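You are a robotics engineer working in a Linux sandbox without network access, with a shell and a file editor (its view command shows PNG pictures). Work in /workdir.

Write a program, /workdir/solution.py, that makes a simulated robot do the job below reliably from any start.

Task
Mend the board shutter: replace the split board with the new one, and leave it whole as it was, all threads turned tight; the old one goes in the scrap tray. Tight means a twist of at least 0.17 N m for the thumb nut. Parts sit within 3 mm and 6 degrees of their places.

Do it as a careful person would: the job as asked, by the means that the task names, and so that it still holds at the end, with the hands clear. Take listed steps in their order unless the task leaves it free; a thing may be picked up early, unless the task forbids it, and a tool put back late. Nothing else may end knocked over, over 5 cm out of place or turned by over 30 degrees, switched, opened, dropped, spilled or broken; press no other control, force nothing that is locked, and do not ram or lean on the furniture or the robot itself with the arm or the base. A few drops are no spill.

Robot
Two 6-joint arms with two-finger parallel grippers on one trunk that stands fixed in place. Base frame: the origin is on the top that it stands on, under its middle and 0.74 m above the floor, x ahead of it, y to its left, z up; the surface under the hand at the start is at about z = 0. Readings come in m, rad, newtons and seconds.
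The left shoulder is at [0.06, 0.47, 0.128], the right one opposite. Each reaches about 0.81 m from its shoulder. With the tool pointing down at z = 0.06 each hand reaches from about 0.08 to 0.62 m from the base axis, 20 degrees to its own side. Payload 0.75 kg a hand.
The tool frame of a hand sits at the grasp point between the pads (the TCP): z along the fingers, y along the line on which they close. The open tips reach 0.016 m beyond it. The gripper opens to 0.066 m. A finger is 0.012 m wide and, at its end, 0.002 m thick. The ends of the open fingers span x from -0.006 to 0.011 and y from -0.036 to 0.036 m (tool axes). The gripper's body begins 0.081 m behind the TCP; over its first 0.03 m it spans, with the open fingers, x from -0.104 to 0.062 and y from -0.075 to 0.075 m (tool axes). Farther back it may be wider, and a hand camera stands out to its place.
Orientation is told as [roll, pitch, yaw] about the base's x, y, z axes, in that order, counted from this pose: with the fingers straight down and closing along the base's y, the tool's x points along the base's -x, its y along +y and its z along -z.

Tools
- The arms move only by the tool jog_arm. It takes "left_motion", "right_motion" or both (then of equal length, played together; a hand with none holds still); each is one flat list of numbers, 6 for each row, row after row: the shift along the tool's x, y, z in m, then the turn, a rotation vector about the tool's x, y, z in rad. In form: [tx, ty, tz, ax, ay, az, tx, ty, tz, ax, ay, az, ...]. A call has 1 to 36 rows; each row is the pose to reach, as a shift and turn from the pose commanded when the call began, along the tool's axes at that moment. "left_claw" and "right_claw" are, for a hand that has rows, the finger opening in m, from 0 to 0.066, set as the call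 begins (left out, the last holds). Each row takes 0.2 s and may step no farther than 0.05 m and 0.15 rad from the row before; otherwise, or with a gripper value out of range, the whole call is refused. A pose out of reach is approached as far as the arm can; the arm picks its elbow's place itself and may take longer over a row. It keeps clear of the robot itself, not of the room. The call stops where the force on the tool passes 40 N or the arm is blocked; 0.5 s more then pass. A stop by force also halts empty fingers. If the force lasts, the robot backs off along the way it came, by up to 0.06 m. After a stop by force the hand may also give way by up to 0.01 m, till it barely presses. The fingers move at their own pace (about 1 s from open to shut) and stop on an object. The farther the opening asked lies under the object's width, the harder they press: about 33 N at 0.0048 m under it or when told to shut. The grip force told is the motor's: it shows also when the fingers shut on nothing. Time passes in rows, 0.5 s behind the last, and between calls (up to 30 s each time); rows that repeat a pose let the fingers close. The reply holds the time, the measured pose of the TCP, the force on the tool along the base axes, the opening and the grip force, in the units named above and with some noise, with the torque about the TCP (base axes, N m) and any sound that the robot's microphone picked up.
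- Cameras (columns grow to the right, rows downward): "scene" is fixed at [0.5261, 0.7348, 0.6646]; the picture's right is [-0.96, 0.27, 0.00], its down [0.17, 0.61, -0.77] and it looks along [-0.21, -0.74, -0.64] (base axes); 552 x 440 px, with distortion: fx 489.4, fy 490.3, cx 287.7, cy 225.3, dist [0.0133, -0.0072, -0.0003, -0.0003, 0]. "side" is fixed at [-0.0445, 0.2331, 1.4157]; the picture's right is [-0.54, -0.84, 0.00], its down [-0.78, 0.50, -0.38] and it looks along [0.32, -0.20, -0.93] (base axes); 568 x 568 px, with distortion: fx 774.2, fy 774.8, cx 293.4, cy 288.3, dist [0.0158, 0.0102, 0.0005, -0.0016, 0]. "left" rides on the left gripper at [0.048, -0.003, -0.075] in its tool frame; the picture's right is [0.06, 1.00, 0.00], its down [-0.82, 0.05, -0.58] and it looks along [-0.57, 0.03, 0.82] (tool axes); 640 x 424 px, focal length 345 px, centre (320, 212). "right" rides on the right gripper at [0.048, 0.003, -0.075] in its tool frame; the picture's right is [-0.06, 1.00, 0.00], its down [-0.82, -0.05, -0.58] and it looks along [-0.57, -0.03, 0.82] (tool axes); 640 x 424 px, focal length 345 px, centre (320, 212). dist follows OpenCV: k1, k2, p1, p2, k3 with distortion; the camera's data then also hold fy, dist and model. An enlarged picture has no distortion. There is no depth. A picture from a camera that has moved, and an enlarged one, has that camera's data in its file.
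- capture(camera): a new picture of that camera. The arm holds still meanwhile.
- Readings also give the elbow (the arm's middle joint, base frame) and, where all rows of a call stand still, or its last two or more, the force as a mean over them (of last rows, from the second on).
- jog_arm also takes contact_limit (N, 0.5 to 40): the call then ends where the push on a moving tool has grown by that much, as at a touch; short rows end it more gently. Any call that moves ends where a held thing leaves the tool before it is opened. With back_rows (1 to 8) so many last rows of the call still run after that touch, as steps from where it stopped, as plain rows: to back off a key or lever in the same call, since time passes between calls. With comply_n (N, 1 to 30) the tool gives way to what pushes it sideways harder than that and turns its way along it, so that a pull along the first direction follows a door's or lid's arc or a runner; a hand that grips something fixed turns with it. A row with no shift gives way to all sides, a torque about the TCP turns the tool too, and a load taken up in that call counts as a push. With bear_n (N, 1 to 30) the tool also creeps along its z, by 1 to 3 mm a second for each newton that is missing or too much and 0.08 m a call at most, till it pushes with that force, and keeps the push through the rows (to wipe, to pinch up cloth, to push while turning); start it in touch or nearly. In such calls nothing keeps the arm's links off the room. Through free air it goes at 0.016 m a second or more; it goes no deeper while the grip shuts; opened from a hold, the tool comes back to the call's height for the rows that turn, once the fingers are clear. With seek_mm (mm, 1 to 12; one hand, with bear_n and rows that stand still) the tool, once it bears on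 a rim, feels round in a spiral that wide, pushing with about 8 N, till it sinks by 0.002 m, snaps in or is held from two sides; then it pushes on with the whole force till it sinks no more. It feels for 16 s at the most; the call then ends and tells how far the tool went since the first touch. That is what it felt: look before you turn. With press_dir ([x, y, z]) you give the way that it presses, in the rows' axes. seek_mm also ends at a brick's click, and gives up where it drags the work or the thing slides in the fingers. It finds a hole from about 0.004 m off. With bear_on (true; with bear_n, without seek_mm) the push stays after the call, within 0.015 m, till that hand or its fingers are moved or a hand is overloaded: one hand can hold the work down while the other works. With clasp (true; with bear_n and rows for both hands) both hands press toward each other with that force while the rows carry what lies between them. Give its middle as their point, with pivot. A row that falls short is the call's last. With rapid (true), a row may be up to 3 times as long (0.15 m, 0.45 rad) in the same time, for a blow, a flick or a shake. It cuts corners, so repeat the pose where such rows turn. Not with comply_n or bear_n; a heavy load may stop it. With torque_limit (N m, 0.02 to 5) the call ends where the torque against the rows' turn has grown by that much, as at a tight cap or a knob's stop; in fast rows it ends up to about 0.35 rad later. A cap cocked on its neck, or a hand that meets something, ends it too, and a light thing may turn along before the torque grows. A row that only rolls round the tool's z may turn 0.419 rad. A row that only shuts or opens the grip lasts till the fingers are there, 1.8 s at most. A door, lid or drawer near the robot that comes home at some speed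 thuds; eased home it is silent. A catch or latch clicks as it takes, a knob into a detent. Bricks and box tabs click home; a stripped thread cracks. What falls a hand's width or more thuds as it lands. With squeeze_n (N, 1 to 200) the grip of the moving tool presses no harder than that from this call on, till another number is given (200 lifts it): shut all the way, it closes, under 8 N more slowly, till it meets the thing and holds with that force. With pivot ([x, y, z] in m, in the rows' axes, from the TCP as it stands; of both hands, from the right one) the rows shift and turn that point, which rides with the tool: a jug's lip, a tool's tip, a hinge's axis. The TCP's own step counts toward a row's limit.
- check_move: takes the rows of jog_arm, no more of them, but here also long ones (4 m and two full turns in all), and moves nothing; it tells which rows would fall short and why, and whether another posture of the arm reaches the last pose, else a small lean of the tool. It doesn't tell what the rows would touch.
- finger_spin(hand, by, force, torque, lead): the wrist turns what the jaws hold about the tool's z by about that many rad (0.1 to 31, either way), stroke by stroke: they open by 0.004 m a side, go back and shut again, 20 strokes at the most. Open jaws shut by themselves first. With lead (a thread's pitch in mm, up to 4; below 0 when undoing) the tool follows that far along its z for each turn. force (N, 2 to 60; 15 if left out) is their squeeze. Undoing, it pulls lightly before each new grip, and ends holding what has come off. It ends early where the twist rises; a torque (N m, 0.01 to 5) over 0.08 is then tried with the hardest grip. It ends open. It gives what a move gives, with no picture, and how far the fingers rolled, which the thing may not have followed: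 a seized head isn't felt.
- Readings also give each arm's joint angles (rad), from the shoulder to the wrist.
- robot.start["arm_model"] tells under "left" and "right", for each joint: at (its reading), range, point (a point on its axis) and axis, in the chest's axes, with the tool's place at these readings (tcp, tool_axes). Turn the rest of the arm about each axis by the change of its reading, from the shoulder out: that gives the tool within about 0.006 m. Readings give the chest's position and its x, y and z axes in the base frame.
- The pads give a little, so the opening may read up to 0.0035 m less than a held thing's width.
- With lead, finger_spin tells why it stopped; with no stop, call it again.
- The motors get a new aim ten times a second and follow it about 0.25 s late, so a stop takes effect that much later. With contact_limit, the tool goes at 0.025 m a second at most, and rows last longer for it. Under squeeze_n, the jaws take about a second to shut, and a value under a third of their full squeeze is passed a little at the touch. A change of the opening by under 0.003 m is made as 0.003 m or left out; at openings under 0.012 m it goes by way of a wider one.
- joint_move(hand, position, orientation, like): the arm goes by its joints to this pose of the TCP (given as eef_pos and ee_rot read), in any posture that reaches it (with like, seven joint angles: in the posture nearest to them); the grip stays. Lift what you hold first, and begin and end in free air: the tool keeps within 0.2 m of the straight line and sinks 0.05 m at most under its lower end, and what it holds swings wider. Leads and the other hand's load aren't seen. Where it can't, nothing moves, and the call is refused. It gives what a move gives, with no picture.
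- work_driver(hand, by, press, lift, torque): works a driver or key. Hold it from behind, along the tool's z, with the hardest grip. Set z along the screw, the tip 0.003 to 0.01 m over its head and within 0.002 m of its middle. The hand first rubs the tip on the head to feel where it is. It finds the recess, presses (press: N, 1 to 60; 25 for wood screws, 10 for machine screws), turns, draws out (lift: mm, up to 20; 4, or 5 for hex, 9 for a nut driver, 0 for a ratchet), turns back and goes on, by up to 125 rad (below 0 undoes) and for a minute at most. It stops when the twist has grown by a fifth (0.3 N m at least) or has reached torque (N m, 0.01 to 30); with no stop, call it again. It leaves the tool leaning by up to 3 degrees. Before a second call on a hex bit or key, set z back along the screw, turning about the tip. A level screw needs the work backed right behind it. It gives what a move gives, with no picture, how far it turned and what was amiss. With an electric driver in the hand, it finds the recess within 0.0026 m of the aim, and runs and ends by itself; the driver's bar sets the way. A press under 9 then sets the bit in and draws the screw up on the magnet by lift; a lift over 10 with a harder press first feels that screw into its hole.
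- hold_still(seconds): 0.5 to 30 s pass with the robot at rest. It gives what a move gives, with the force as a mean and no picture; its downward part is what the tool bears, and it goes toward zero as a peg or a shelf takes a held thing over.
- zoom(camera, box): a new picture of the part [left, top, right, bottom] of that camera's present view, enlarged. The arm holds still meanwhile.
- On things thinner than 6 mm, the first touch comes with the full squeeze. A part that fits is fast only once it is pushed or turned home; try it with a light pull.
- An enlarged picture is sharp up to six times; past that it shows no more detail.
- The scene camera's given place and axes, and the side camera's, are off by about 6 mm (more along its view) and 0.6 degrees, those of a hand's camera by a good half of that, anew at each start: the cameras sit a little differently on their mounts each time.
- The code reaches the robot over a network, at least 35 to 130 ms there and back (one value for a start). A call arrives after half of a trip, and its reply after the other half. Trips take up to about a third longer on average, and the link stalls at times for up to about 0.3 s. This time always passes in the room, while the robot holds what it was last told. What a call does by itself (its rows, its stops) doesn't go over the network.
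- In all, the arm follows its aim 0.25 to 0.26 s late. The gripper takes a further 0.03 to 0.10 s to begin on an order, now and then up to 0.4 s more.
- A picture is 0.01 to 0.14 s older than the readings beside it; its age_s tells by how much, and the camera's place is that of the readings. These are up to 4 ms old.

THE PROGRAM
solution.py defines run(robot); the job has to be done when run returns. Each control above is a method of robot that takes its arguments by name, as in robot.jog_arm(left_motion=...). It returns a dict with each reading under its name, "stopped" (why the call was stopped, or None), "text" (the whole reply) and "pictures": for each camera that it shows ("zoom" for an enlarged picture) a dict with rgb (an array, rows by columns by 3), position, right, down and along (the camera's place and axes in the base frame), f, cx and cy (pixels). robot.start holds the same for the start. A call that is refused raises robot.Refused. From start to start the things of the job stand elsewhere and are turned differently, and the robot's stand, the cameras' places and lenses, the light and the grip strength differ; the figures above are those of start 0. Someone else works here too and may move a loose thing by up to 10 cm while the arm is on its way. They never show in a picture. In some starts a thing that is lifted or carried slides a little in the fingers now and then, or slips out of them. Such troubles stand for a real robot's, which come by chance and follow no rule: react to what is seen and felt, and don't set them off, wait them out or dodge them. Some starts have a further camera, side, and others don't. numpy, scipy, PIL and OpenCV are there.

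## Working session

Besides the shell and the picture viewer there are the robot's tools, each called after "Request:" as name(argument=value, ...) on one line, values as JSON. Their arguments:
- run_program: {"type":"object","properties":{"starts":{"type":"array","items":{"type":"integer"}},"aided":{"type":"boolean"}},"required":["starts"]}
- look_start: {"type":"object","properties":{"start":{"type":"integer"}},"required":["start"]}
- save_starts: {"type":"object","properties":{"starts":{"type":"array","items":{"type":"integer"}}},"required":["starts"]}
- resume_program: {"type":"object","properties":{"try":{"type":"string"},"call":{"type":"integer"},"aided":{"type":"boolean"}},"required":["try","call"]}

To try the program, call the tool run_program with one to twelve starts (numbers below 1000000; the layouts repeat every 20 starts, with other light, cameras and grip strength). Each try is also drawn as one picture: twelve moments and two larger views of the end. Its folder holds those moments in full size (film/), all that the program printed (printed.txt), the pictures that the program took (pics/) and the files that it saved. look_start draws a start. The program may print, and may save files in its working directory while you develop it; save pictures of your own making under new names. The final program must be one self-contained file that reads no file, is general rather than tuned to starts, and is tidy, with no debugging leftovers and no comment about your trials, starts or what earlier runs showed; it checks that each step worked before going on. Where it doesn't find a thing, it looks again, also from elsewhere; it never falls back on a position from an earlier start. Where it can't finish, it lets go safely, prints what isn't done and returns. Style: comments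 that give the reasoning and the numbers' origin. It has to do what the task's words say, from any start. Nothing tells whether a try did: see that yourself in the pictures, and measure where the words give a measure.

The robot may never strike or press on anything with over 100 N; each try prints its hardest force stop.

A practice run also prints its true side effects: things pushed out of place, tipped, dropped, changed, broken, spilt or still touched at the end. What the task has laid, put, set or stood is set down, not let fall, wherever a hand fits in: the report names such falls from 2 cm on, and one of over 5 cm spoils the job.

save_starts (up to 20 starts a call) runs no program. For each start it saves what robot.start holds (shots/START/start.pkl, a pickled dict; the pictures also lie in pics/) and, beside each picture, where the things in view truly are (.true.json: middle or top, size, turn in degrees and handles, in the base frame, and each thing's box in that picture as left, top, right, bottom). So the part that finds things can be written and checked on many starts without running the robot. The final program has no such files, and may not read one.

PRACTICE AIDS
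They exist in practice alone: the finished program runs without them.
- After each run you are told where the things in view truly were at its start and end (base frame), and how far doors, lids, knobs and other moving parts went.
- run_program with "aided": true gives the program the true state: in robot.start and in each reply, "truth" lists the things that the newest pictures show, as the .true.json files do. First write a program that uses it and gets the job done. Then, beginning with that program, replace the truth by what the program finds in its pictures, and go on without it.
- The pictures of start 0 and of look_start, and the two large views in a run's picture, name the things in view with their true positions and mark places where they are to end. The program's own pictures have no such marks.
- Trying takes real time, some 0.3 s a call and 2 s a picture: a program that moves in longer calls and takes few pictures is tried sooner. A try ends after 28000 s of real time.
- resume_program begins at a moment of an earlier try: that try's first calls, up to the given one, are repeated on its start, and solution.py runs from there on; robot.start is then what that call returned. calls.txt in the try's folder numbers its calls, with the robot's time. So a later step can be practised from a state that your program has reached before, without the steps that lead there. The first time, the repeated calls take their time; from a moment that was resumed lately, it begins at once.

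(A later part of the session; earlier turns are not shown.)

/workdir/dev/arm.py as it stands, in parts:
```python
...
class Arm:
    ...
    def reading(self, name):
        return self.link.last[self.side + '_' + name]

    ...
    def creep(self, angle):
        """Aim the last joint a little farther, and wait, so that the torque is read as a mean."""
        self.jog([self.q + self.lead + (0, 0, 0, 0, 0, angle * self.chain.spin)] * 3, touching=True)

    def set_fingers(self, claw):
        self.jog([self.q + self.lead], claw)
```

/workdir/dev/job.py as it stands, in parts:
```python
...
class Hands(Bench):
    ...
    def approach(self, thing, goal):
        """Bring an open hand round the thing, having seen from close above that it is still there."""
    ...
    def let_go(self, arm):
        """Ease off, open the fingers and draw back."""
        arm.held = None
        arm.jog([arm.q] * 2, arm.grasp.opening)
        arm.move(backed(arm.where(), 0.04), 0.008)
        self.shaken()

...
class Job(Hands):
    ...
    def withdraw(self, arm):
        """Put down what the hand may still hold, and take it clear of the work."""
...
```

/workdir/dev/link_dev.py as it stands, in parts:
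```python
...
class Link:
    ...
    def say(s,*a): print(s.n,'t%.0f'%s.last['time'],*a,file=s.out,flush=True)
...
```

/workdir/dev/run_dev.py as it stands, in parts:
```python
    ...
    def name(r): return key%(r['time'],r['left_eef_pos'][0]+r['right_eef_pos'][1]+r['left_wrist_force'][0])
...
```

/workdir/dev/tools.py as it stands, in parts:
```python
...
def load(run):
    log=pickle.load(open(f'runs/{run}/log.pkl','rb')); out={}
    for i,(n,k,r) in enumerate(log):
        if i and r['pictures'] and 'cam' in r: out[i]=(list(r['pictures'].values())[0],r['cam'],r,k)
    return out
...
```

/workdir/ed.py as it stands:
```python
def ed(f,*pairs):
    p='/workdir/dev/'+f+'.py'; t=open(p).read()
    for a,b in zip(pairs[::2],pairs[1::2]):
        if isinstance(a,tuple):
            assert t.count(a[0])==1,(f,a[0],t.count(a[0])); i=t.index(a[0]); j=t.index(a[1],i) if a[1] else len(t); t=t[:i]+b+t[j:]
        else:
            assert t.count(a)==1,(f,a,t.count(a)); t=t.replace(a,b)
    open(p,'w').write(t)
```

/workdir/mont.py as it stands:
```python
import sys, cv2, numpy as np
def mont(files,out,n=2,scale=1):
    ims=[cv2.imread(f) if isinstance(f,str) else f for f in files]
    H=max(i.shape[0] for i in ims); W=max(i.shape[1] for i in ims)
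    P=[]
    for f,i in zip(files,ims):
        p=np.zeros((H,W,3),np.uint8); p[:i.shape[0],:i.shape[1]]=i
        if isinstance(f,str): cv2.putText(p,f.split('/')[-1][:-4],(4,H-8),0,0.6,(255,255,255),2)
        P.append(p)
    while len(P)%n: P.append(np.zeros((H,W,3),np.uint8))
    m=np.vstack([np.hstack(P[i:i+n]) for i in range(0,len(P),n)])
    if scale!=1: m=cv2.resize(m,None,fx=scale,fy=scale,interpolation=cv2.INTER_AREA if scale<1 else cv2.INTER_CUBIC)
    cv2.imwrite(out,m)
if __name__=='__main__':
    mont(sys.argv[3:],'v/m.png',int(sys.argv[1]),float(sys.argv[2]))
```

View /workdir/runs/014_start5/film.png

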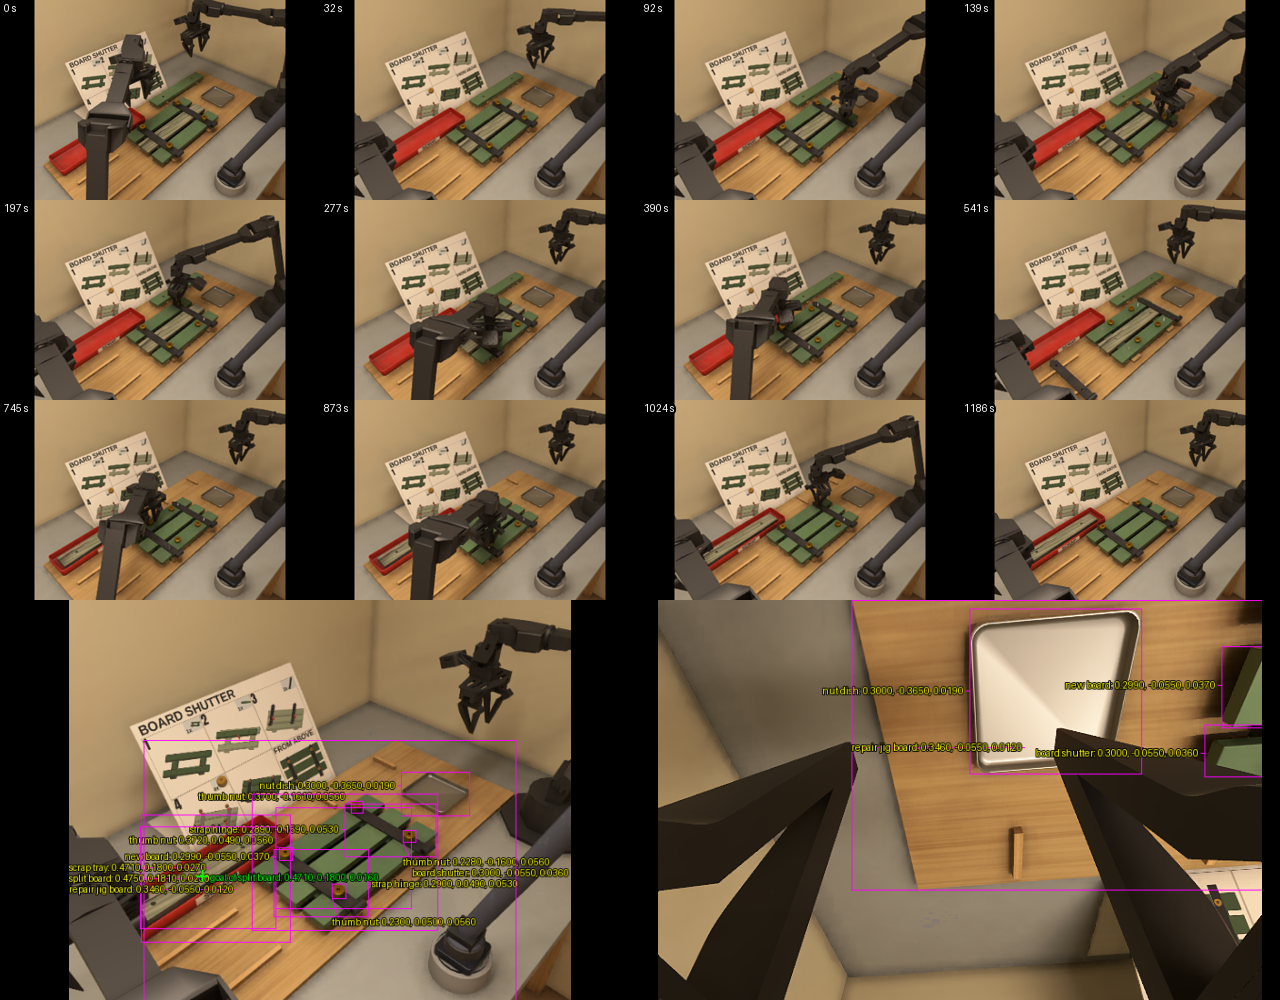

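```bash
cd /workdir; awk '$1>=124 && $1<=170' runs/014_start2/out.txt | grep -v "fix\|stroke" | cut -c1-210; echo; awk '$1>=245 && $1<=275' runs/014_start2/out.txt | grep -v "fix\|stroke" | cut -c1-210; echo;  awk '$1>=208 && $1<=235' runs/014_start5/out.txt | grep -v "fix\|stroke" | cut -c1-210; awk '$1>=486 && $1<=494' runs/014_start5/out.txt | cut -c1-200; python3 mont.py 3 0.85 runs/014_start5/ov_490* runs/014_start2/ov_13[0-9]_scan* runs/014_start2/ov_14[0-9]_scan*
```

```text
129 t341    ! jog_arm stopped in row 8 (left hand): the held thing left the tool; the commanded pose is now the measured one
129 t341 lifted near left nut by 17.5 [-71.3 107.   90.6] 0.0 25.9 [-0.7  0.5 -1.3]
129 t341 LOST near left nut the fingers are 0 mm apart
137 t356   scan near left nut [('0.89', 139, 67, -70.0, 105.0, 54.0, 1), ('0.88', 137, 67, -70.0, 105.0, 54.0, 1), ('0.88', 137, 67, -70.0, 105.0, 54.0, 0)]
138 t356   scan near left nut [('0.88', 46, 19, -71.0, 105.0, 52.0, 2), ('0.51', 26, 11, -69.0, 99.0, 59.0, 138), ('0.42', 22, 10, -73.0, 111.0, 53.0, 34)]
138 t356 FOUND near left nut [-71.1 105.3  52.2   0.    0.    0. ]
138 t356   chose left cost 0.25 grip 0 [ 0.   0.  19.5] lean 0 0 room 6.7
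140 t366   confirm near left nut 0.92 48 change [ 0.4 -0.5  1.8  1.4 -0.9  0. ] at [-70.7 104.8  54.    1.4  -0.9   0. ]
144 t372 at near left nut [-0.3 -0.3  0.7  1.6  1.8 -2.8] [ 1.5 -1.   0.8]
146 t378    ! jog_arm stopped in row 8 (left hand): the held thing left the tool; the commanded pose is now the measured one
146 t378 LOST near left nut the fingers are 0 mm apart
154 t392   scan near left nut [('0.90', 140, 65, -71.0, 105.0, 54.0, 1), ('0.88', 138, 65, -71.0, 105.0, 54.0, 1), ('0.88', 137, 65, -71.0, 105.0, 54.0, 1)]
155 t392   scan near left nut [('0.88', 46, 19, -71.0, 106.0, 52.0, 1), ('0.61', 39, 18, -71.0, 106.0, 71.0, 177), ('0.47', 30, 13, -75.0, 111.0, 64.0, 137)]
155 t392 FOUND near left nut [-71.2 105.8  52.3   0.    0.    0. ]
155 t392   chose left cost 0.25 grip 0 [ 0.   0.  19.5] lean 0 0 room 6.8
157 t403   confirm near left nut 0.90 47 change [ 0.6 -1.1  1.3 -1.5  0.5 -0. ] at [-70.6 104.7  53.6  -1.5   0.5  -0. ]
161 t409 at near left nut [-0.3 -0.2  1.4 -0.7 -1.4  2.1] [ 0.5 -0.5  0.7]

246 t630 at left strap [-0.5  0.6  1.9 -5.7  2.2 -3.2] [-1.3  2.6 -0.7]
248 t633    ! jog_arm stopped in row 9 (left hand): the held thing left the tool; the commanded pose is now the measured one
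248 t633 lifted left strap by 29.7 [-31.5 105.2  83.4] 0.0 19.8 [ 0.1  0.1 -1.8]
248 t633 LOST left strap the fingers are 0 mm apart
256 t645   scan left strap [('0.92', 273, 25, 0.0, 105.0, 45.0, 1), ('0.92', 272, 25, 0.0, 105.0, 45.0, 1), ('0.92', 272, 23, 0.0, 105.0, 45.0, 5)]
256 t645 FOUND left strap [  0.  105.4  44.8 -19.6  11.4  -3. ]
258 t668   scan strap rests [('1.00', 88, 4, 3.0, 326.0, 12.0, 0), ('0.51', 90, 6, 123.0, 325.0, 14.0, 4), ('0.36', 90, 2, 135.0, 328.0, 25.0, 2)]
260 t671   scan strap rests [('1.00', 153, 6, 3.0, 326.0, 12.0, 0), ('0.43', 64, 2, 20.0, 361.0, 8.0, 1), ('0.14', 126, 0, 2.0, 290.0, 11.0, 1)]
260 t671 FOUND strap rests [  2.5 326.1  12.2  -0.8  -0.8  -9.5]
260 t671   chose left cost 0.24 grip 0 [-32.5   0.   12. ] lean 0 0 room 0.9
262 t676   confirm left strap 0.85 72 change [ 2.2  0.1 -0.5 -4.3  8.9  1.4] at [  2.2 105.5  44.3 -23.8  20.3  -1.7]
265 t681 at left strap [-0.1  0.2 -0.4 -0.9 -0.   5.4] [ 0.4 -0.9  0.9]
267 t685 lifted left strap by 29.6 [-30.5 106.8  80.7] 0.0294 32.9 [ 0.6 -0.8 -2.6]
268 t685   hold left strap 0.76 75 change [ 0.3  0.   0.   0.   7.1 -4.7] hold [ 32.4   0.2 -12.6  -0.    7.1   4.7] gap 0.0294
269 t691 carried left strap [  2.9 322.6  39.5] 0.0294 [85. 85. 80. 70. 50. 49. 49.]
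270 t691   hold left strap 0.93 80 change [-0.1  0.   0.1  0.5 -1.   0.3] hold [ 32.4   0.2 -12.7  -0.5   6.1   4.5] gap 0.0294
271 t693 hover [ 0.2 -0.2  1.3] [-0.5 -1.6  3.8]
272 t694 down [-0.1 -1.2 -0.9 -0.3  1.8 -3.1] short 6.3 [-3.3  3.  15.1]
275 t698   confirm left strap 1.00 91 change [-0.7  0.4 -0.4  1.6  7.8  1.8] at [  1.9 325.3  20.6   1.6   7.8  -4.5]
275 t698 ===== 6 take off the right strap cpu 94

209 t501 lifted right strap by 28.4 [ -32.  -105.6   81.4] 0.0296 33.3 [-0.2 -0.5 -2.8]
210 t501   hold right strap 0.87 86 change [-0.4 -0.1 -0.9 -0.   1.4  2.7] hold [ 32.2  -0.2 -11.1   0.    1.4  -2.7] gap 0.0296
211 t504    ! jog_arm stopped in row 8 (right hand): the held thing left the tool; the commanded pose is now the measured one
211 t504 carried right strap [  10.  -172.    76.3] 0.0 [84. 84. 83. 70. 65. 65. 65.]
211 t504 LOST right strap the fingers are 0 mm apart
219 t516   scan right strap [('0.74', 247, 28, 5.0, -145.0, 45.0, 0), ('0.76', 234, 30, 5.0, -145.0, 44.0, 1), ('0.73', 254, 28, 5.0, -145.0, 45.0, 0)]
219 t516 FOUND right strap [   5.  -144.8   44.6   -2.8    7.6   16.1]
221 t541   scan nut dish [('1.00', 54, 24, -0.0, -312.0, 13.0, 0), ('1.00', 54, 24, -0.0, -312.0, 13.0, 0), ('0.23', 13, 5, 3.0, -237.0, 11.0, 0)]
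221 t541 FOUND nut dish [  -0.2 -311.6   12.7   -1.2   -1.1    1.3]
221 t541   chose right cost 0.79 grip 4 [-36.5   0.   12. ] lean 0 0 room 0.1
223 t546   confirm right strap 0.86 100 change [-0.2 -0.   0.2  2.3  3.6  1.7] at [   4.8 -144.8   44.9   -0.5   11.3   17.8]
226 t550 at right strap [-0.5 -0.  -0.8  3.4  1.2  1.4] [ 0.2  0.4 -0.9]
228 t554 lifted right strap by 13.0 [ -32.1 -146.5   68.5] 0.0296 32.7 [ 0.   0.4 -2.9]
229 t554   hold right strap 0.95 91 change [-0.1  0.1  0.4 -2.1 -2.2 -0.1] hold [ 36.6   0.1 -13.1   2.1  -2.2   0.1] gap 0.0296
230 t559 carried right strap [  22.4 -306.7   54.8] 0.0296 [70. 70. 70. 67. 67. 67.]
231 t559   hold right strap 0.98 96 change [-0.5 -0.1 -0.2  2.4  3.9 -1.5] hold [ 37.1   0.  -13.1  -0.2   1.7   1.6] gap 0.0296
232 t561 hover [ 0.3 -1.4  1. ] [-0.7  0.4 -4.4]
233 t562 down [-0.6 -0.5 -1.2 -0.4  1.9  4.7] short 6.9 [-6.  -2.8 18.7]
488 t1065   fix right 0.99 97 px 7.6 surprise [0.5 1.  0. ] [-0.4  1.   1.1] at [  70.1 -106.2  104.7]
488 t1065   confirm far right nut 0.92 48 change [ 0.1 -0.1  0.3 -3.8 -4.6 -0. ] at [  71.1 -105.1   48.3   -3.8   -4.6   -0. ]
488 t1065 ===== 14 fit and tighten the near right nut cpu 67
488 t1065   chose right cost 0.12 grip 0 [ 0.   0.  19.5] lean 0 0 room 4.7
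490 t1069   fix right 0.09 162 px 3.8 surprise [0.2 0.2 0.5] [-0.9  0.6  0.1] at [-69.7 -60.4 105.4]
490 t1069   fix right 0.96 171 px 18.8 surprise [ 0.2 -1.6  0.7] [-3.4  1.5 -0.6] at [-69.7 -60.4 105.4]
490 t1069   confirm near right nut 0.96 50 change [ 0.2  0.1 -0.4  5.7 -0.6  0. ] at [-71.9 -60.4  43.7   7.9  -1.    5.2]
494 t1075 at near right nut [ 0.5  0.5 -0.8 -0.6 -0.4  1. ] [-0.4  2.2  1.5][ WARN:0@0.015] global loadsave.cpp:275 findDecoder imread_('runs/014_start2/ov_14[0-9]_scan*'): can't open/read file: check file path/integrity
Traceback (most recent call last):
  File "/workdir/mont.py", line 15, in <module>
    mont(sys.argv[3:],'v/m.png',int(sys.argv[1]),float(sys.argv[2]))
    ~~~~^^^^^^^^^^^^^^^^^^^^^^^^^^^^^^^^^^^^^^^^^^^^^^^^^^^^^^^^^^^^
  File "/workdir/mont.py", line 4, in mont
    H=max(i.shape[0] for i in ims); W=max(i.shape[1] for i in ims)
  File "/workdir/mont.py", line 4, in <genexpr>
    H=max(i.shape[0] for i in ims); W=max(i.shape[1] for i in ims)
          ^^^^^^^
AttributeError: 'NoneType' object has no attribute 'shape'
```

View /workdir/v/m.png

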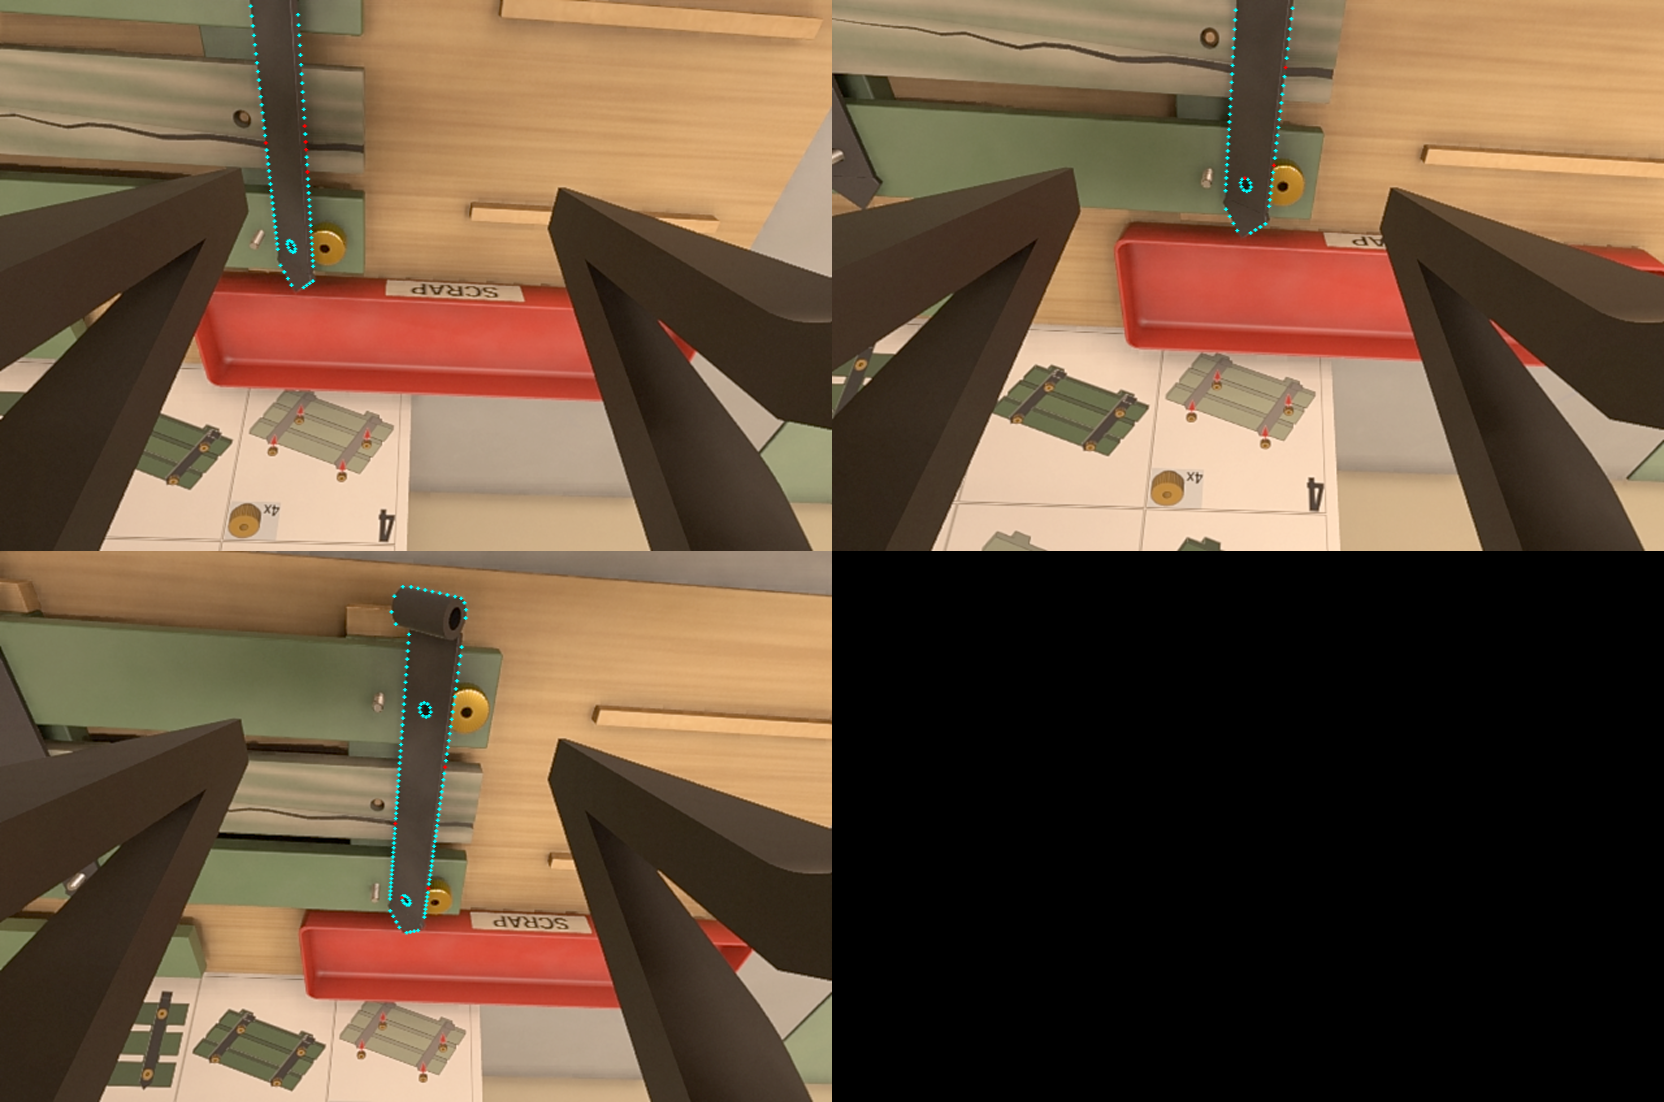

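```bash
cd /workdir; awk '$1>=100 && $1<=185' runs/014_start2/out.txt | grep -v "fix " | cut -c1-170; sed -n '129p;146p;248p' runs/014_start2/calls.txt | cut -c1-400; python3 mont.py 3 0.85 runs/014_start5/ov_490* runs/014_start2/ov_13[0-9]_scan*
```

```text
102 t264   confirm near left nut 0.90 47 change [ 0.2 -0.   0.4 -1.5 -3.6  0. ] at [-70.8 105.   48.4  -1.5  -3.6   0. ]
106 t271 at near left nut [-0.2 -0.2 -0.4 -1.1 -2.1 -1.3] [ 0.3  0.2 -1.1]
108 t278   stroke turned 32.24 [-0.7 -1.1 19.9] 0.0237 -0.07 [-0.1 -0.2  0.2]
110 t285   stroke turned 26.79 [-0.6 -1.2 19.5] 0.0237 -0.06 [0.1 0.9 5.5]
112 t293   stroke turned 21.34 [-0.5 -1.5 19.5] 0.024 -0.06 [-0.2  0.5  3.3]
114 t301   stroke turned 15.92 [-0.6 -1.3 18.6] 0.024 -0.05 [0.4 0.7 4.7]
117 t310   stroke turned 10.46 [-0.  -0.6 17.7] 0.0237 -0.01 [ 0.8 -2.2  4.8]
121 t320   stroke turned 4.99 [-0.5  0.5 17.3] 0.0237 -0.1 [-1.1 -0.8  0.3]
124 t329   stroke turned -0.48 [-0.3  0.1 17.9] 0.0237 -0.01 [ 0.5 -0.9  1. ]
128 t340   stroke turned -5.95 [ 0.4  0.5 20.1] 0.0234 0.01 [ 0.5 -1.4  0.3]
129 t341    ! jog_arm stopped in row 8 (left hand): the held thing left the tool; the commanded pose is now the measured one
129 t341 lifted near left nut by 17.5 [-71.3 107.   90.6] 0.0 25.9 [-0.7  0.5 -1.3]
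129 t341 LOST near left nut the fingers are 0 mm apart
137 t356   scan near left nut [('0.89', 139, 67, -70.0, 105.0, 54.0, 1), ('0.88', 137, 67, -70.0, 105.0, 54.0, 1), ('0.88', 137, 67, -70.0, 105.0, 54.0, 0)]
138 t356   scan near left nut [('0.88', 46, 19, -71.0, 105.0, 52.0, 2), ('0.51', 26, 11, -69.0, 99.0, 59.0, 138), ('0.42', 22, 10, -73.0, 111.0, 53.0, 34)]
138 t356 FOUND near left nut [-71.1 105.3  52.2   0.    0.    0. ]
138 t356   chose left cost 0.25 grip 0 [ 0.   0.  19.5] lean 0 0 room 6.7
140 t366   confirm near left nut 0.92 48 change [ 0.4 -0.5  1.8  1.4 -0.9  0. ] at [-70.7 104.8  54.    1.4  -0.9   0. ]
144 t372 at near left nut [-0.3 -0.3  0.7  1.6  1.8 -2.8] [ 1.5 -1.   0.8]
146 t378    ! jog_arm stopped in row 8 (left hand): the held thing left the tool; the commanded pose is now the measured one
146 t378 LOST near left nut the fingers are 0 mm apart
154 t392   scan near left nut [('0.90', 140, 65, -71.0, 105.0, 54.0, 1), ('0.88', 138, 65, -71.0, 105.0, 54.0, 1), ('0.88', 137, 65, -71.0, 105.0, 54.0, 1)]
155 t392   scan near left nut [('0.88', 46, 19, -71.0, 106.0, 52.0, 1), ('0.61', 39, 18, -71.0, 106.0, 71.0, 177), ('0.47', 30, 13, -75.0, 111.0, 64.0, 137)]
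155 t392 FOUND near left nut [-71.2 105.8  52.3   0.    0.    0. ]
155 t392   chose left cost 0.25 grip 0 [ 0.   0.  19.5] lean 0 0 room 6.8
157 t403   confirm near left nut 0.90 47 change [ 0.6 -1.1  1.3 -1.5  0.5 -0. ] at [-70.6 104.7  53.6  -1.5   0.5  -0. ]
161 t409 at near left nut [-0.3 -0.2  1.4 -0.7 -1.4  2.1] [ 0.5 -0.5  0.7]
163 t416   stroke turned 32.24 [-0.2 -0.5 18.2] 0.0234 -0.02 [ 0.2 -1.9  0.6]
165 t424   stroke turned 26.78 [-0.2 -1.6 18.2] 0.0234 -0.03 [-0.5 -2.1 -0.5]
167 t432   stroke turned 21.33 [-0.8 -2.  18.6] 0.0228 -0.07 [-0.1 -2.2 -0.4]
170 t441   stroke turned 15.87 [ 0.3  0.3 18.1] 0.0237 0.01 [-1.1 -0.1  0.5]
172 t448   stroke turned 10.43 [-0.4 -0.1 18.9] 0.0237 -0.02 [0.3 0.7 1.2]
174 t456   stroke turned 4.99 [ 0.1 -0.3 18.9] 0.0237 -0.01 [ 0.2 -0.9  0.3]
176 t464   stroke turned -0.46 [ 0.2  0.6 18.9] 0.0237 -0.05 [-1.1  0.1  0.3]
178 t472   stroke turned -5.90 [-0.3  0.7 19.7] 0.0237 -0.04 [-0.1  0.4 -0.5]
179 t474 lifted near left nut by 17.5 [-70.9 105.6  88.5] 0.0237 33.5 [ 1.  -1.6 -1.4]
181 t475   hold near left nut 0.95 35 change [-0.2  0.  -0.3  0.1 -2.5  0. ] hold [ -0.4   0.  -19.4  -0.1  -2.5  -0. ] gap 0.0237
182 t478 carried near left nut [-69.6  60.4  74.3] 0.0237 [91. 91.]
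183 t478   hold near left nut 0.97 36 change [-0.1  0.   0.5 -0.1  2.2  0. ] hold [ -0.3   0.1 -19.9  -0.   -0.2  -0. ] gap 0.0237
129 341.4 s jog_arm
146 377.7 s jog_arm
248 632.9 s jog_arm
```

View /workdir/v/m.png

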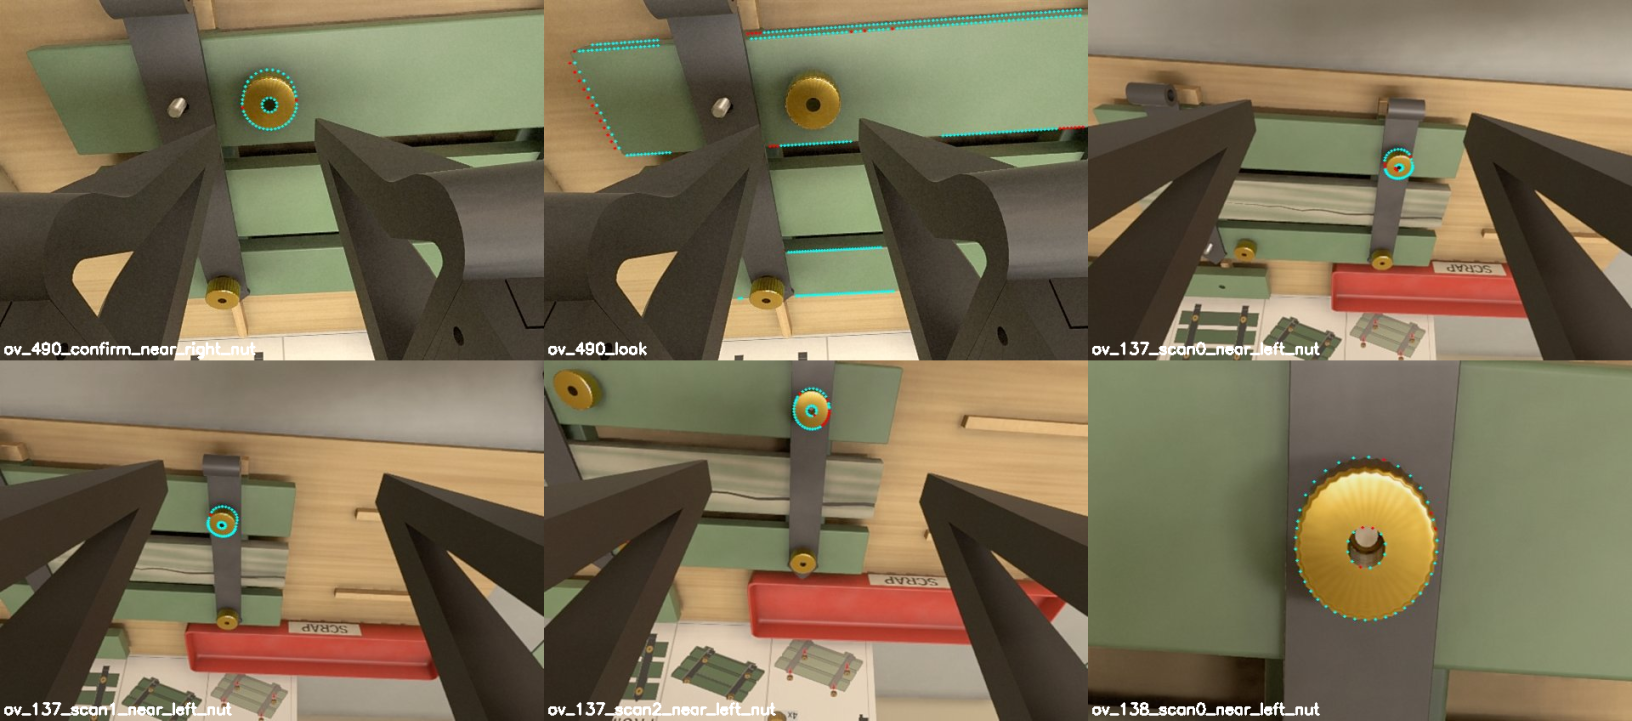

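```bash
cd /workdir; cat > /tmp/e.py <<'E'
from ed import ed
ed('run_dev',("    # practice falls","    try:"),"","            left['n']=cfg['drops']\n","")
E
python3 - < /tmp/e.py; echo '{"until":99}' > dev/cfg.json; ./mk final; cp solution.py solution_v2.py; rm -rf dev_v2; cp -r dev dev_v2
```

```text
1565 lines final
```

Request:
run_program(starts=[12])

```text
start 12: the program ran to its end; ended at 1134 s after 540 calls; force stops 0; side effects: none; picture: runs/015_start12/film.png
truly, at the start (base frame, m): new board middle [0.471, -0.275, 0.031], turned -90.0 degrees; strap hinge middle [0.289, 0.05, 0.053], turned -90.0 degrees; strap hinge middle [0.289, -0.16, 0.053], turned -90.0 degrees; thumb nut middle [0.229, 0.05, 0.056], turned -90.0 degrees; thumb nut middle [0.371, 0.05, 0.056], turned -90.0 degrees; thumb nut middle [0.229, -0.16, 0.056], turned -90.0 degrees; thumb nut middle [0.371, -0.16, 0.056], turned -90.0 degrees; split board middle [0.3, -0.055, 0.037], turned -90.0 degrees; scrap top [0.47, 0.18, 0.016], turned -90.0 degrees; board shutter middle [0.3, -0.055, 0.036], turned -90.0 degrees; scrap tray middle [0.47, 0.18, 0.027], turned -90.0 degrees; repair jig board middle [0.346, -0.055, 0.012], turned -90.0 degrees; nut dish middle [0.3, -0.365, 0.019], turned -90.0 degrees; leaflet middle [0.626, -0.055, 0.133], turned -90.0 degrees
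truly, at the end (base frame, m): new board middle [0.3, -0.056, 0.037], turned -90.0 degrees; strap hinge middle [0.29, 0.048, 0.053], turned -90.0 degrees; strap hinge middle [0.289, -0.16, 0.053], turned -90.0 degrees; thumb nut middle [0.229, 0.05, 0.056], turned 145.0 degrees; thumb nut middle [0.371, 0.049, 0.056], turned 145.0 degrees; thumb nut middle [0.229, -0.16, 0.056], turned 11.0 degrees; thumb nut middle [0.371, -0.161, 0.056], turned 56.0 degrees; split board middle [0.471, 0.18, 0.023], turned -90.0 degrees; scrap top [0.47, 0.18, 0.016], turned -90.0 degrees; nut dish middle [0.3, -0.365, 0.019], turned -90.0 degrees; blue tester pot middle [0.181, 0.682, 0.034], turned 0.0 degrees; paint caddy middle [0.311, 0.755, 0.036], turned -90.0 degrees; scrap tray middle [0.47, 0.18, 0.027], turned -90.0 degrees; board shutter middle [0.3, -0.056, 0.036], turned -90.0 degrees; repair jig board middle [0.346, -0.055, 0.012], turned -90.0 degrees
The shutter is mended, and the split board lies in the scrap tray.
```

```bash
cd /workdir; grep -A5 "tight .* nut $" runs/014_start4/out.txt | cut -c1-150; grep "=====" runs/014_start4/out.txt; cat > /tmp/e.py <<'E'
from ed import ed
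ed('run_dev',"        for arm in job.arms: job.withdraw(arm)\n","""        if cfg.get('probe'):
            for nut in job.nuts:
                arm=job.approach(nut,nut.rest); arm.set_fingers(0); tr=[]; t0=arm.twist
                for i in range(34):
                    arm.creep(-0.02); tr.append(((arm.twist-t0)*1e3,arm.lead[5]*arm.chain.spin*1e3,arm.reading('ft_torque')[2]*1e3))
                job.link.say('PROBE',nut.name,'\\n',np.round(np.array(tr).T).astype(int)); job.let_go(arm)
        for arm in job.arms: job.withdraw(arm)
""")
E
python3 - < /tmp/e.py; echo '{"until":99,"probe":1}' > dev/cfg.json; ./mk dev
```

```text
344 t750 tight far left nut 
 [[-1550 -1503 -1449 -1410 -1360]
 [   22    25    21    32    32]
 [  210   280   270   330   340]
 [  223   223   223   223   223]
 [    7     7    11     2    11]]
--
393 t851 tight near left nut 
 [[-1808 -1754 -1710 -1662]
 [   17    13    19    21]
 [  230   260   330   380]
 [  223   223   223   223]
 [    2     2     3     1]]
--
456 t973 tight far right nut 
 [[185 236 286 332 380]
 [ 19  18  18  22  24]
 [230 250 280 330 460]
 [223 223 223 223 223]
 [ 20  20  20  21  17]]
--
514 t1088 tight near right nut 
 [[475 518 560 614]
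 [ 22  29  37  33]
 [250 310 330 350]
 [223 223 223 223]
 [  9   9   9   8]]
0 t0 ===== 0 find the shutter and its parts cpu 0
17 t31 ===== 1 take off the near right nut cpu 23
56 t145 ===== 2 take off the far right nut cpu 24
94 t236 ===== 3 take off the near left nut cpu 25
134 t333 ===== 4 take off the far left nut cpu 26
171 t423 ===== 5 take off the left strap cpu 27
191 t458 ===== 6 take off the right strap cpu 31
210 t491 ===== 7 put the split board in the scrap tray cpu 32
234 t537 ===== 8 fit the new board cpu 35
259 t581 ===== 9 fit the right strap cpu 36
281 t617 ===== 10 fit the left strap cpu 37
305 t656 ===== 11 fit and tighten the far left nut cpu 38
348 t755 ===== 12 fit and tighten the near left nut cpu 39
398 t856 ===== 13 fit and tighten the far right nut cpu 40
462 t979 ===== 14 fit and tighten the near right nut cpu 42
1628 lines dev
```

Request:
resume_program(try="014_start4", call=462)

```text
start 4: the program crashed; ended at 980 s after 0 calls; force stops 0; side effects: none; picture: runs/016_start4/film.png
truly, at the start (base frame, m): new board middle [0.471, -0.225, 0.031], turned -90.0 degrees; strap hinge middle [0.289, 0.1, 0.053], turned -90.0 degrees; strap hinge middle [0.289, -0.11, 0.053], turned -90.0 degrees; thumb nut middle [0.229, 0.1, 0.056], turned -90.0 degrees; thumb nut middle [0.371, 0.1, 0.056], turned -90.0 degrees; thumb nut middle [0.229, -0.11, 0.056], turned -90.0 degrees; thumb nut middle [0.371, -0.11, 0.056], turned -90.0 degrees; split board middle [0.3, -0.005, 0.037], turned -90.0 degrees; scrap top [0.47, 0.23, 0.016], turned -90.0 degrees; board shutter middle [0.3, -0.005, 0.036], turned -90.0 degrees; repair jig board middle [0.346, -0.005, 0.012], turned -90.0 degrees; nut dish middle [0.3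, -0.315, 0.019], turned -90.0 degrees; scrap tray middle [0.47, 0.23, 0.027], turned -90.0 degrees; leaflet middle [0.626, -0.005, 0.133], turned -90.0 degrees
truly, at the end (base frame, m): new board middle [0.299, -0.005, 0.037], turned -90.0 degrees; strap hinge middle [0.288, 0.1, 0.053], turned -90.0 degrees; strap hinge middle [0.288, -0.109, 0.053], turned -90.0 degrees; thumb nut middle [0.229, 0.101, 0.056], turned 144.0 degrees; thumb nut middle [0.371, 0.1, 0.056], turned 143.0 degrees; thumb nut middle [0.227, -0.066, 0.052], turned 24.0 degrees; thumb nut middle [0.37, -0.11, 0.056], turned 51.0 degrees; split board middle [0.472, 0.232, 0.023], turned -90.0 degrees; scrap top [0.47, 0.23, 0.016], turned -90.0 degrees; board shutter middle [0.299, -0.004, 0.036], turned -90.0 degrees; repair jig board middle [0.346, -0.005, 0.012], turned -90.0 degrees; nut dish middle [0.3, -0.315, 0.019], turned -90.0 degrees; leaflet middle [0.626, -0.005, 0.133], turned -90.0 degrees; scrap tray middle [0.47, 0.23, 0.027], turned -90.0 degrees
Traceback (most recent call last):
  File "solution.py", line 1596, in run
    st=pickle.load(open(name(robot.start),'rb')); done=st['done']
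                   ~~~~^^^^^^^^^^^^^^^^^^^^^^^^
FileNotFoundError: [Errno 2] No such file or directory: '/workdir/ck/979.50_-0.3495.pkl'
```

```bash
cd /workdir; ls ck | sort -n | tail -8; sed -n '460,464p' runs/014_start4/calls.txt; ls ck | wc -l
```

```text
917.70_-0.5017.pkl
953.50_1.1915.pkl
979.40_-0.0494.pkl
999.10_-0.5534.pkl
1027.00_0.2981.pkl
1065.10_0.2172.pkl
1107.10_1.0047.pkl
1237.90_-0.3545.pkl
460 977.2 s jog_arm
461 979.4 s jog_arm
462 979.5 s capture
463 982.7 s jog_arm
464 982.7 s capture
56
```

```bash
cd /workdir; cat > /tmp/e.py <<'E'
from ed import ed
ed('run_dev',"        st=pickle.load(open(name(robot.start),'rb')); done=st['done']\n","""        import glob
        files=[f for f in glob.glob('/workdir/ck/*.pkl') if abs(float(os.path.basename(f).split('_')[0])-robot.start['time'])<0.35]
        print(files); st=pickle.load(open(cfg.get('ck') or max(files,key=os.path.getmtime),'rb')); done=st['done']
""")
E
python3 - < /tmp/e.py; ./mk dev
```

```text
1630 lines dev
```

Request:
resume_program(try="014_start4", call=462)

```text
start 4: the program ran to its end; ended at 1302 s after 219 calls; force stops 0; side effects: none; picture: runs/017_start4/film.png
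truly, at the start (base frame, m): new board middle [0.471, -0.225, 0.031], turned -90.0 degrees; strap hinge middle [0.289, 0.1, 0.053], turned -90.0 degrees; strap hinge middle [0.289, -0.11, 0.053], turned -90.0 degrees; thumb nut middle [0.229, 0.1, 0.056], turned -90.0 degrees; thumb nut middle [0.371, 0.1, 0.056], turned -90.0 degrees; thumb nut middle [0.229, -0.11, 0.056], turned -90.0 degrees; thumb nut middle [0.371, -0.11, 0.056], turned -90.0 degrees; split board middle [0.3, -0.005, 0.037], turned -90.0 degrees; scrap top [0.47, 0.23, 0.016], turned -90.0 degrees; board shutter middle [0.3, -0.005, 0.036], turned -90.0 degrees; repair jig board middle [0.346, -0.005, 0.012], turned -90.0 degrees; nut dish middle [0.3, -0.315, 0.019], turned -90.0 degrees; scrap tray middle [0.47, 0.23, 0.027], turned -90.0 degrees; leaflet middle [0.626, -0.005, 0.133], turned -90.0 degrees
truly, at the end (base frame, m): new board middle [0.3, -0.005, 0.037], turned -90.0 degrees; strap hinge middle [0.287, 0.1, 0.053], turned -90.0 degrees; strap hinge middle [0.289, -0.109, 0.053], turned -90.0 degrees; thumb nut middle [0.228, 0.1, 0.056], turned -177.0 degrees; thumb nut middle [0.37, 0.101, 0.056], turned -178.0 degrees; thumb nut middle [0.229, -0.11, 0.056], turned 51.0 degrees; thumb nut middle [0.371, -0.109, 0.056], turned 60.0 degrees; split board middle [0.472, 0.232, 0.023], turned -90.0 degrees; scrap top [0.47, 0.23, 0.016], turned -90.0 degrees; nut dish middle [0.3, -0.315, 0.019], turned -90.0 degrees; scrap tray middle [0.47, 0.23, 0.027], turned -90.0 degrees
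['/workdir/ck/979.40_-0.0494.pkl']
done at 1302.2
```

```bash
cd /workdir; d=$(ls -d runs/017*); grep -A5 "tight .* nut $" $d/out.txt | cut -c1-150; grep -A3 PROBE $d/out.txt
```

```text
501 t1069 tight near right nut 
 [[480 538 586]
 [ 34  26  28]
 [290 270 340]
 [223 223 223]
 [ 11   8   5]]
546 t1123 PROBE near right nut 
 [[  -2  -20  -48  -63  -84 -116 -130 -149 -166 -185 -210 -231 -247 -274 -292 -308 -334 -360 -367 -386 -416 -433 -449 -472 -486 -521 -528 -557 -573 -601 -606 -632 -646 -676]
 [ -18  -20  -12  -17  -16   -4  -10  -11  -14  -15  -10   -9  -13   -6   -8  -12   -6    0  -13  -14   -4   -7  -11   -8  -14    1  -12   -3   -7    1  -14   -8  -14   -4]
 [-230 -250 -220 -280 -230 -170 -180 -180 -170 -140 -160 -140 -100 -110  -80 -140  -70  -80  -70  -50  -70  -80  -60 -100  -70  -30  -70  -40  -70  -40  -90  -60  -80  -40]]
--
589 t1178 PROBE far right nut 
 [[  -5  -22  -43  -64  -85 -108 -122 -148 -160 -188 -202 -232 -248 -269 -289 -307 -328 -347 -377 -392 -415 -431 -462 -473 -494 -511 -525 -548 -562 -583 -605 -630 -649 -670]
 [ -15  -18  -17  -16  -15  -12  -18  -12  -20  -12  -18   -8  -12  -11  -11  -13  -12  -13   -3   -8   -5   -9    2   -7   -6   -9  -15  -12  -18  -17  -15  -10  -11  -10]
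 [-320 -310 -290 -320 -300 -310 -280 -220 -190 -190 -180 -200 -160 -160 -100 -150 -120  -30    0  -30  -50   10  -50  -70  -70  -80 -160 -110 -210 -260 -220 -210 -210 -170]]
--
633 t1237 PROBE near left nut 
 [[  -5  -17  -36  -62  -87 -101 -129 -145 -167 -185 -216 -220 -247 -270 -288 -307 -330 -349 -373 -387 -410 -433 -452 -476 -492 -513 -530 -549 -569 -588 -614 -633 -649 -675]
 [ -15  -23  -24  -18  -13  -19  -11  -15  -13  -15   -4  -20  -13  -10  -12  -13  -10  -11   -7  -13  -10   -7   -8   -4   -8   -7  -10  -11  -11  -12   -6   -7  -11   -5]
 [-250 -290 -250 -200 -230 -190 -180 -180 -180 -170 -120 -130 -120  -80 -130  -60  -70  -20  -50  -90  -90  -70  -50  -40  -80  -60  -60  -70 -100  -60  -60  -90  -60  -40]]
--
677 t1293 PROBE far left nut 
 [[ -11  -25  -54  -68  -91 -110 -135 -154 -173 -192 -211 -234 -251 -276 -295 -316 -337 -356 -377 -398 -414 -433 -454 -477 -494 -515 -536 -557 -573 -592 -614 -635 -656 -674]
 [  -9  -15   -6  -12   -9  -10   -5   -6   -7   -8   -9   -6   -9   -4   -5   -4   -3   -4   -3   -2   -6   -7   -6   -3   -6   -5   -4   -3   -7   -8   -6   -5   -4   -6]
 [-250 -330 -150 -270 -260 -280 -250 -230 -210 -190 -170 -160 -170 -150 -100  -90 -110 -120  -80 -110 -100 -100 -100 -110  -70  -60  -60  -80  -60  -80  -90 -110  -90  -80]]
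```

```bash
cd /workdir; cat > /tmp/e.py <<'E'
from ed import ed
ed('run_dev',("        if cfg.get('probe'):","        for arm in job.arms: job.withdraw"),"""        if cfg.get('probe'):
            for nut,seq in zip(job.nuts,cfg['probe']):
                arm=job.approach(nut,nut.rest); arm.set_fingers(0); t0=arm.twist
                for d,n in seq:
                    tr=[]
                    for i in range(n):
                        arm.creep(d); tr.append(((arm.twist-t0)*1e3,arm.lead[5]*arm.chain.spin*1e3,arm.reading('ft_torque')[2]*1e3,arm.gap*1e4))
                    job.link.say('PROBE',nut.name,'\\n',np.round(np.array(tr).T).astype(int))
                job.let_go(arm)
""")
E
python3 - < /tmp/e.py; echo '{"until":1,"probe":[[[-0.03,26],[0.05,34],[-0.05,30]],[[-0.03,26]],[[0.05,30]],[[-0.03,26]]]}' > dev/cfg.json; ./mk dev; sed -n '16,18p' runs/014_start4/calls.txt; ls ck | sort -n | head -5
```

```text
1633 lines dev
16 31.4 s jog_arm
17 31.5 s capture
18 55.7 s jog_arm
31.40_-0.6178.pkl
33.20_0.6092.pkl
62.00_0.0954.pkl
64.20_-0.1002.pkl
144.70_0.2929.pkl
```

Request:
run_program(starts=[4])

```text
start 4: the program ran to its end; ended at 341 s after 239 calls; force stops 0; side effects: none; picture: runs/018_start4/film.png
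truly, at the start (base frame, m): new board middle [0.471, -0.225, 0.031], turned -90.0 degrees; strap hinge middle [0.289, 0.1, 0.053], turned -90.0 degrees; strap hinge middle [0.289, -0.11, 0.053], turned -90.0 degrees; thumb nut middle [0.229, 0.1, 0.056], turned -90.0 degrees; thumb nut middle [0.371, 0.1, 0.056], turned -90.0 degrees; thumb nut middle [0.229, -0.11, 0.056], turned -90.0 degrees; thumb nut middle [0.371, -0.11, 0.056], turned -90.0 degrees; split board middle [0.3, -0.005, 0.037], turned -90.0 degrees; scrap top [0.47, 0.23, 0.016], turned -90.0 degrees; board shutter middle [0.3, -0.005, 0.036], turned -90.0 degrees; repair jig board middle [0.346, -0.005, 0.012], turned -90.0 degrees; nut dish middle [0.3, -0.315, 0.019], turned -90.0 degrees; scrap tray middle [0.47, 0.23, 0.027], turned -90.0 degrees; leaflet middle [0.626, -0.005, 0.133], turned -90.0 degrees
truly, at the end (base frame, m): new board middle [0.471, -0.225, 0.031], turned -90.0 degrees; strap hinge middle [0.29, 0.099, 0.053], turned -90.0 degrees; strap hinge middle [0.29, -0.111, 0.053], turned -90.0 degrees; thumb nut middle [0.23, 0.099, 0.056], turned -106.0 degrees; thumb nut middle [0.372, 0.099, 0.056], turned -46.0 degrees; thumb nut middle [0.23, -0.111, 0.056], turned -69.0 degrees; thumb nut middle [0.372, -0.111, 0.056], turned -47.0 degrees; split board middle [0.301, -0.006, 0.037], turned -90.0 degrees; scrap top [0.47, 0.23, 0.016], turned -90.0 degrees; nut dish middle [0.3, -0.315, 0.019], turned -90.0 degrees; scrap tray middle [0.47, 0.23, 0.027], turned -90.0 degrees
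done at 341.1
```

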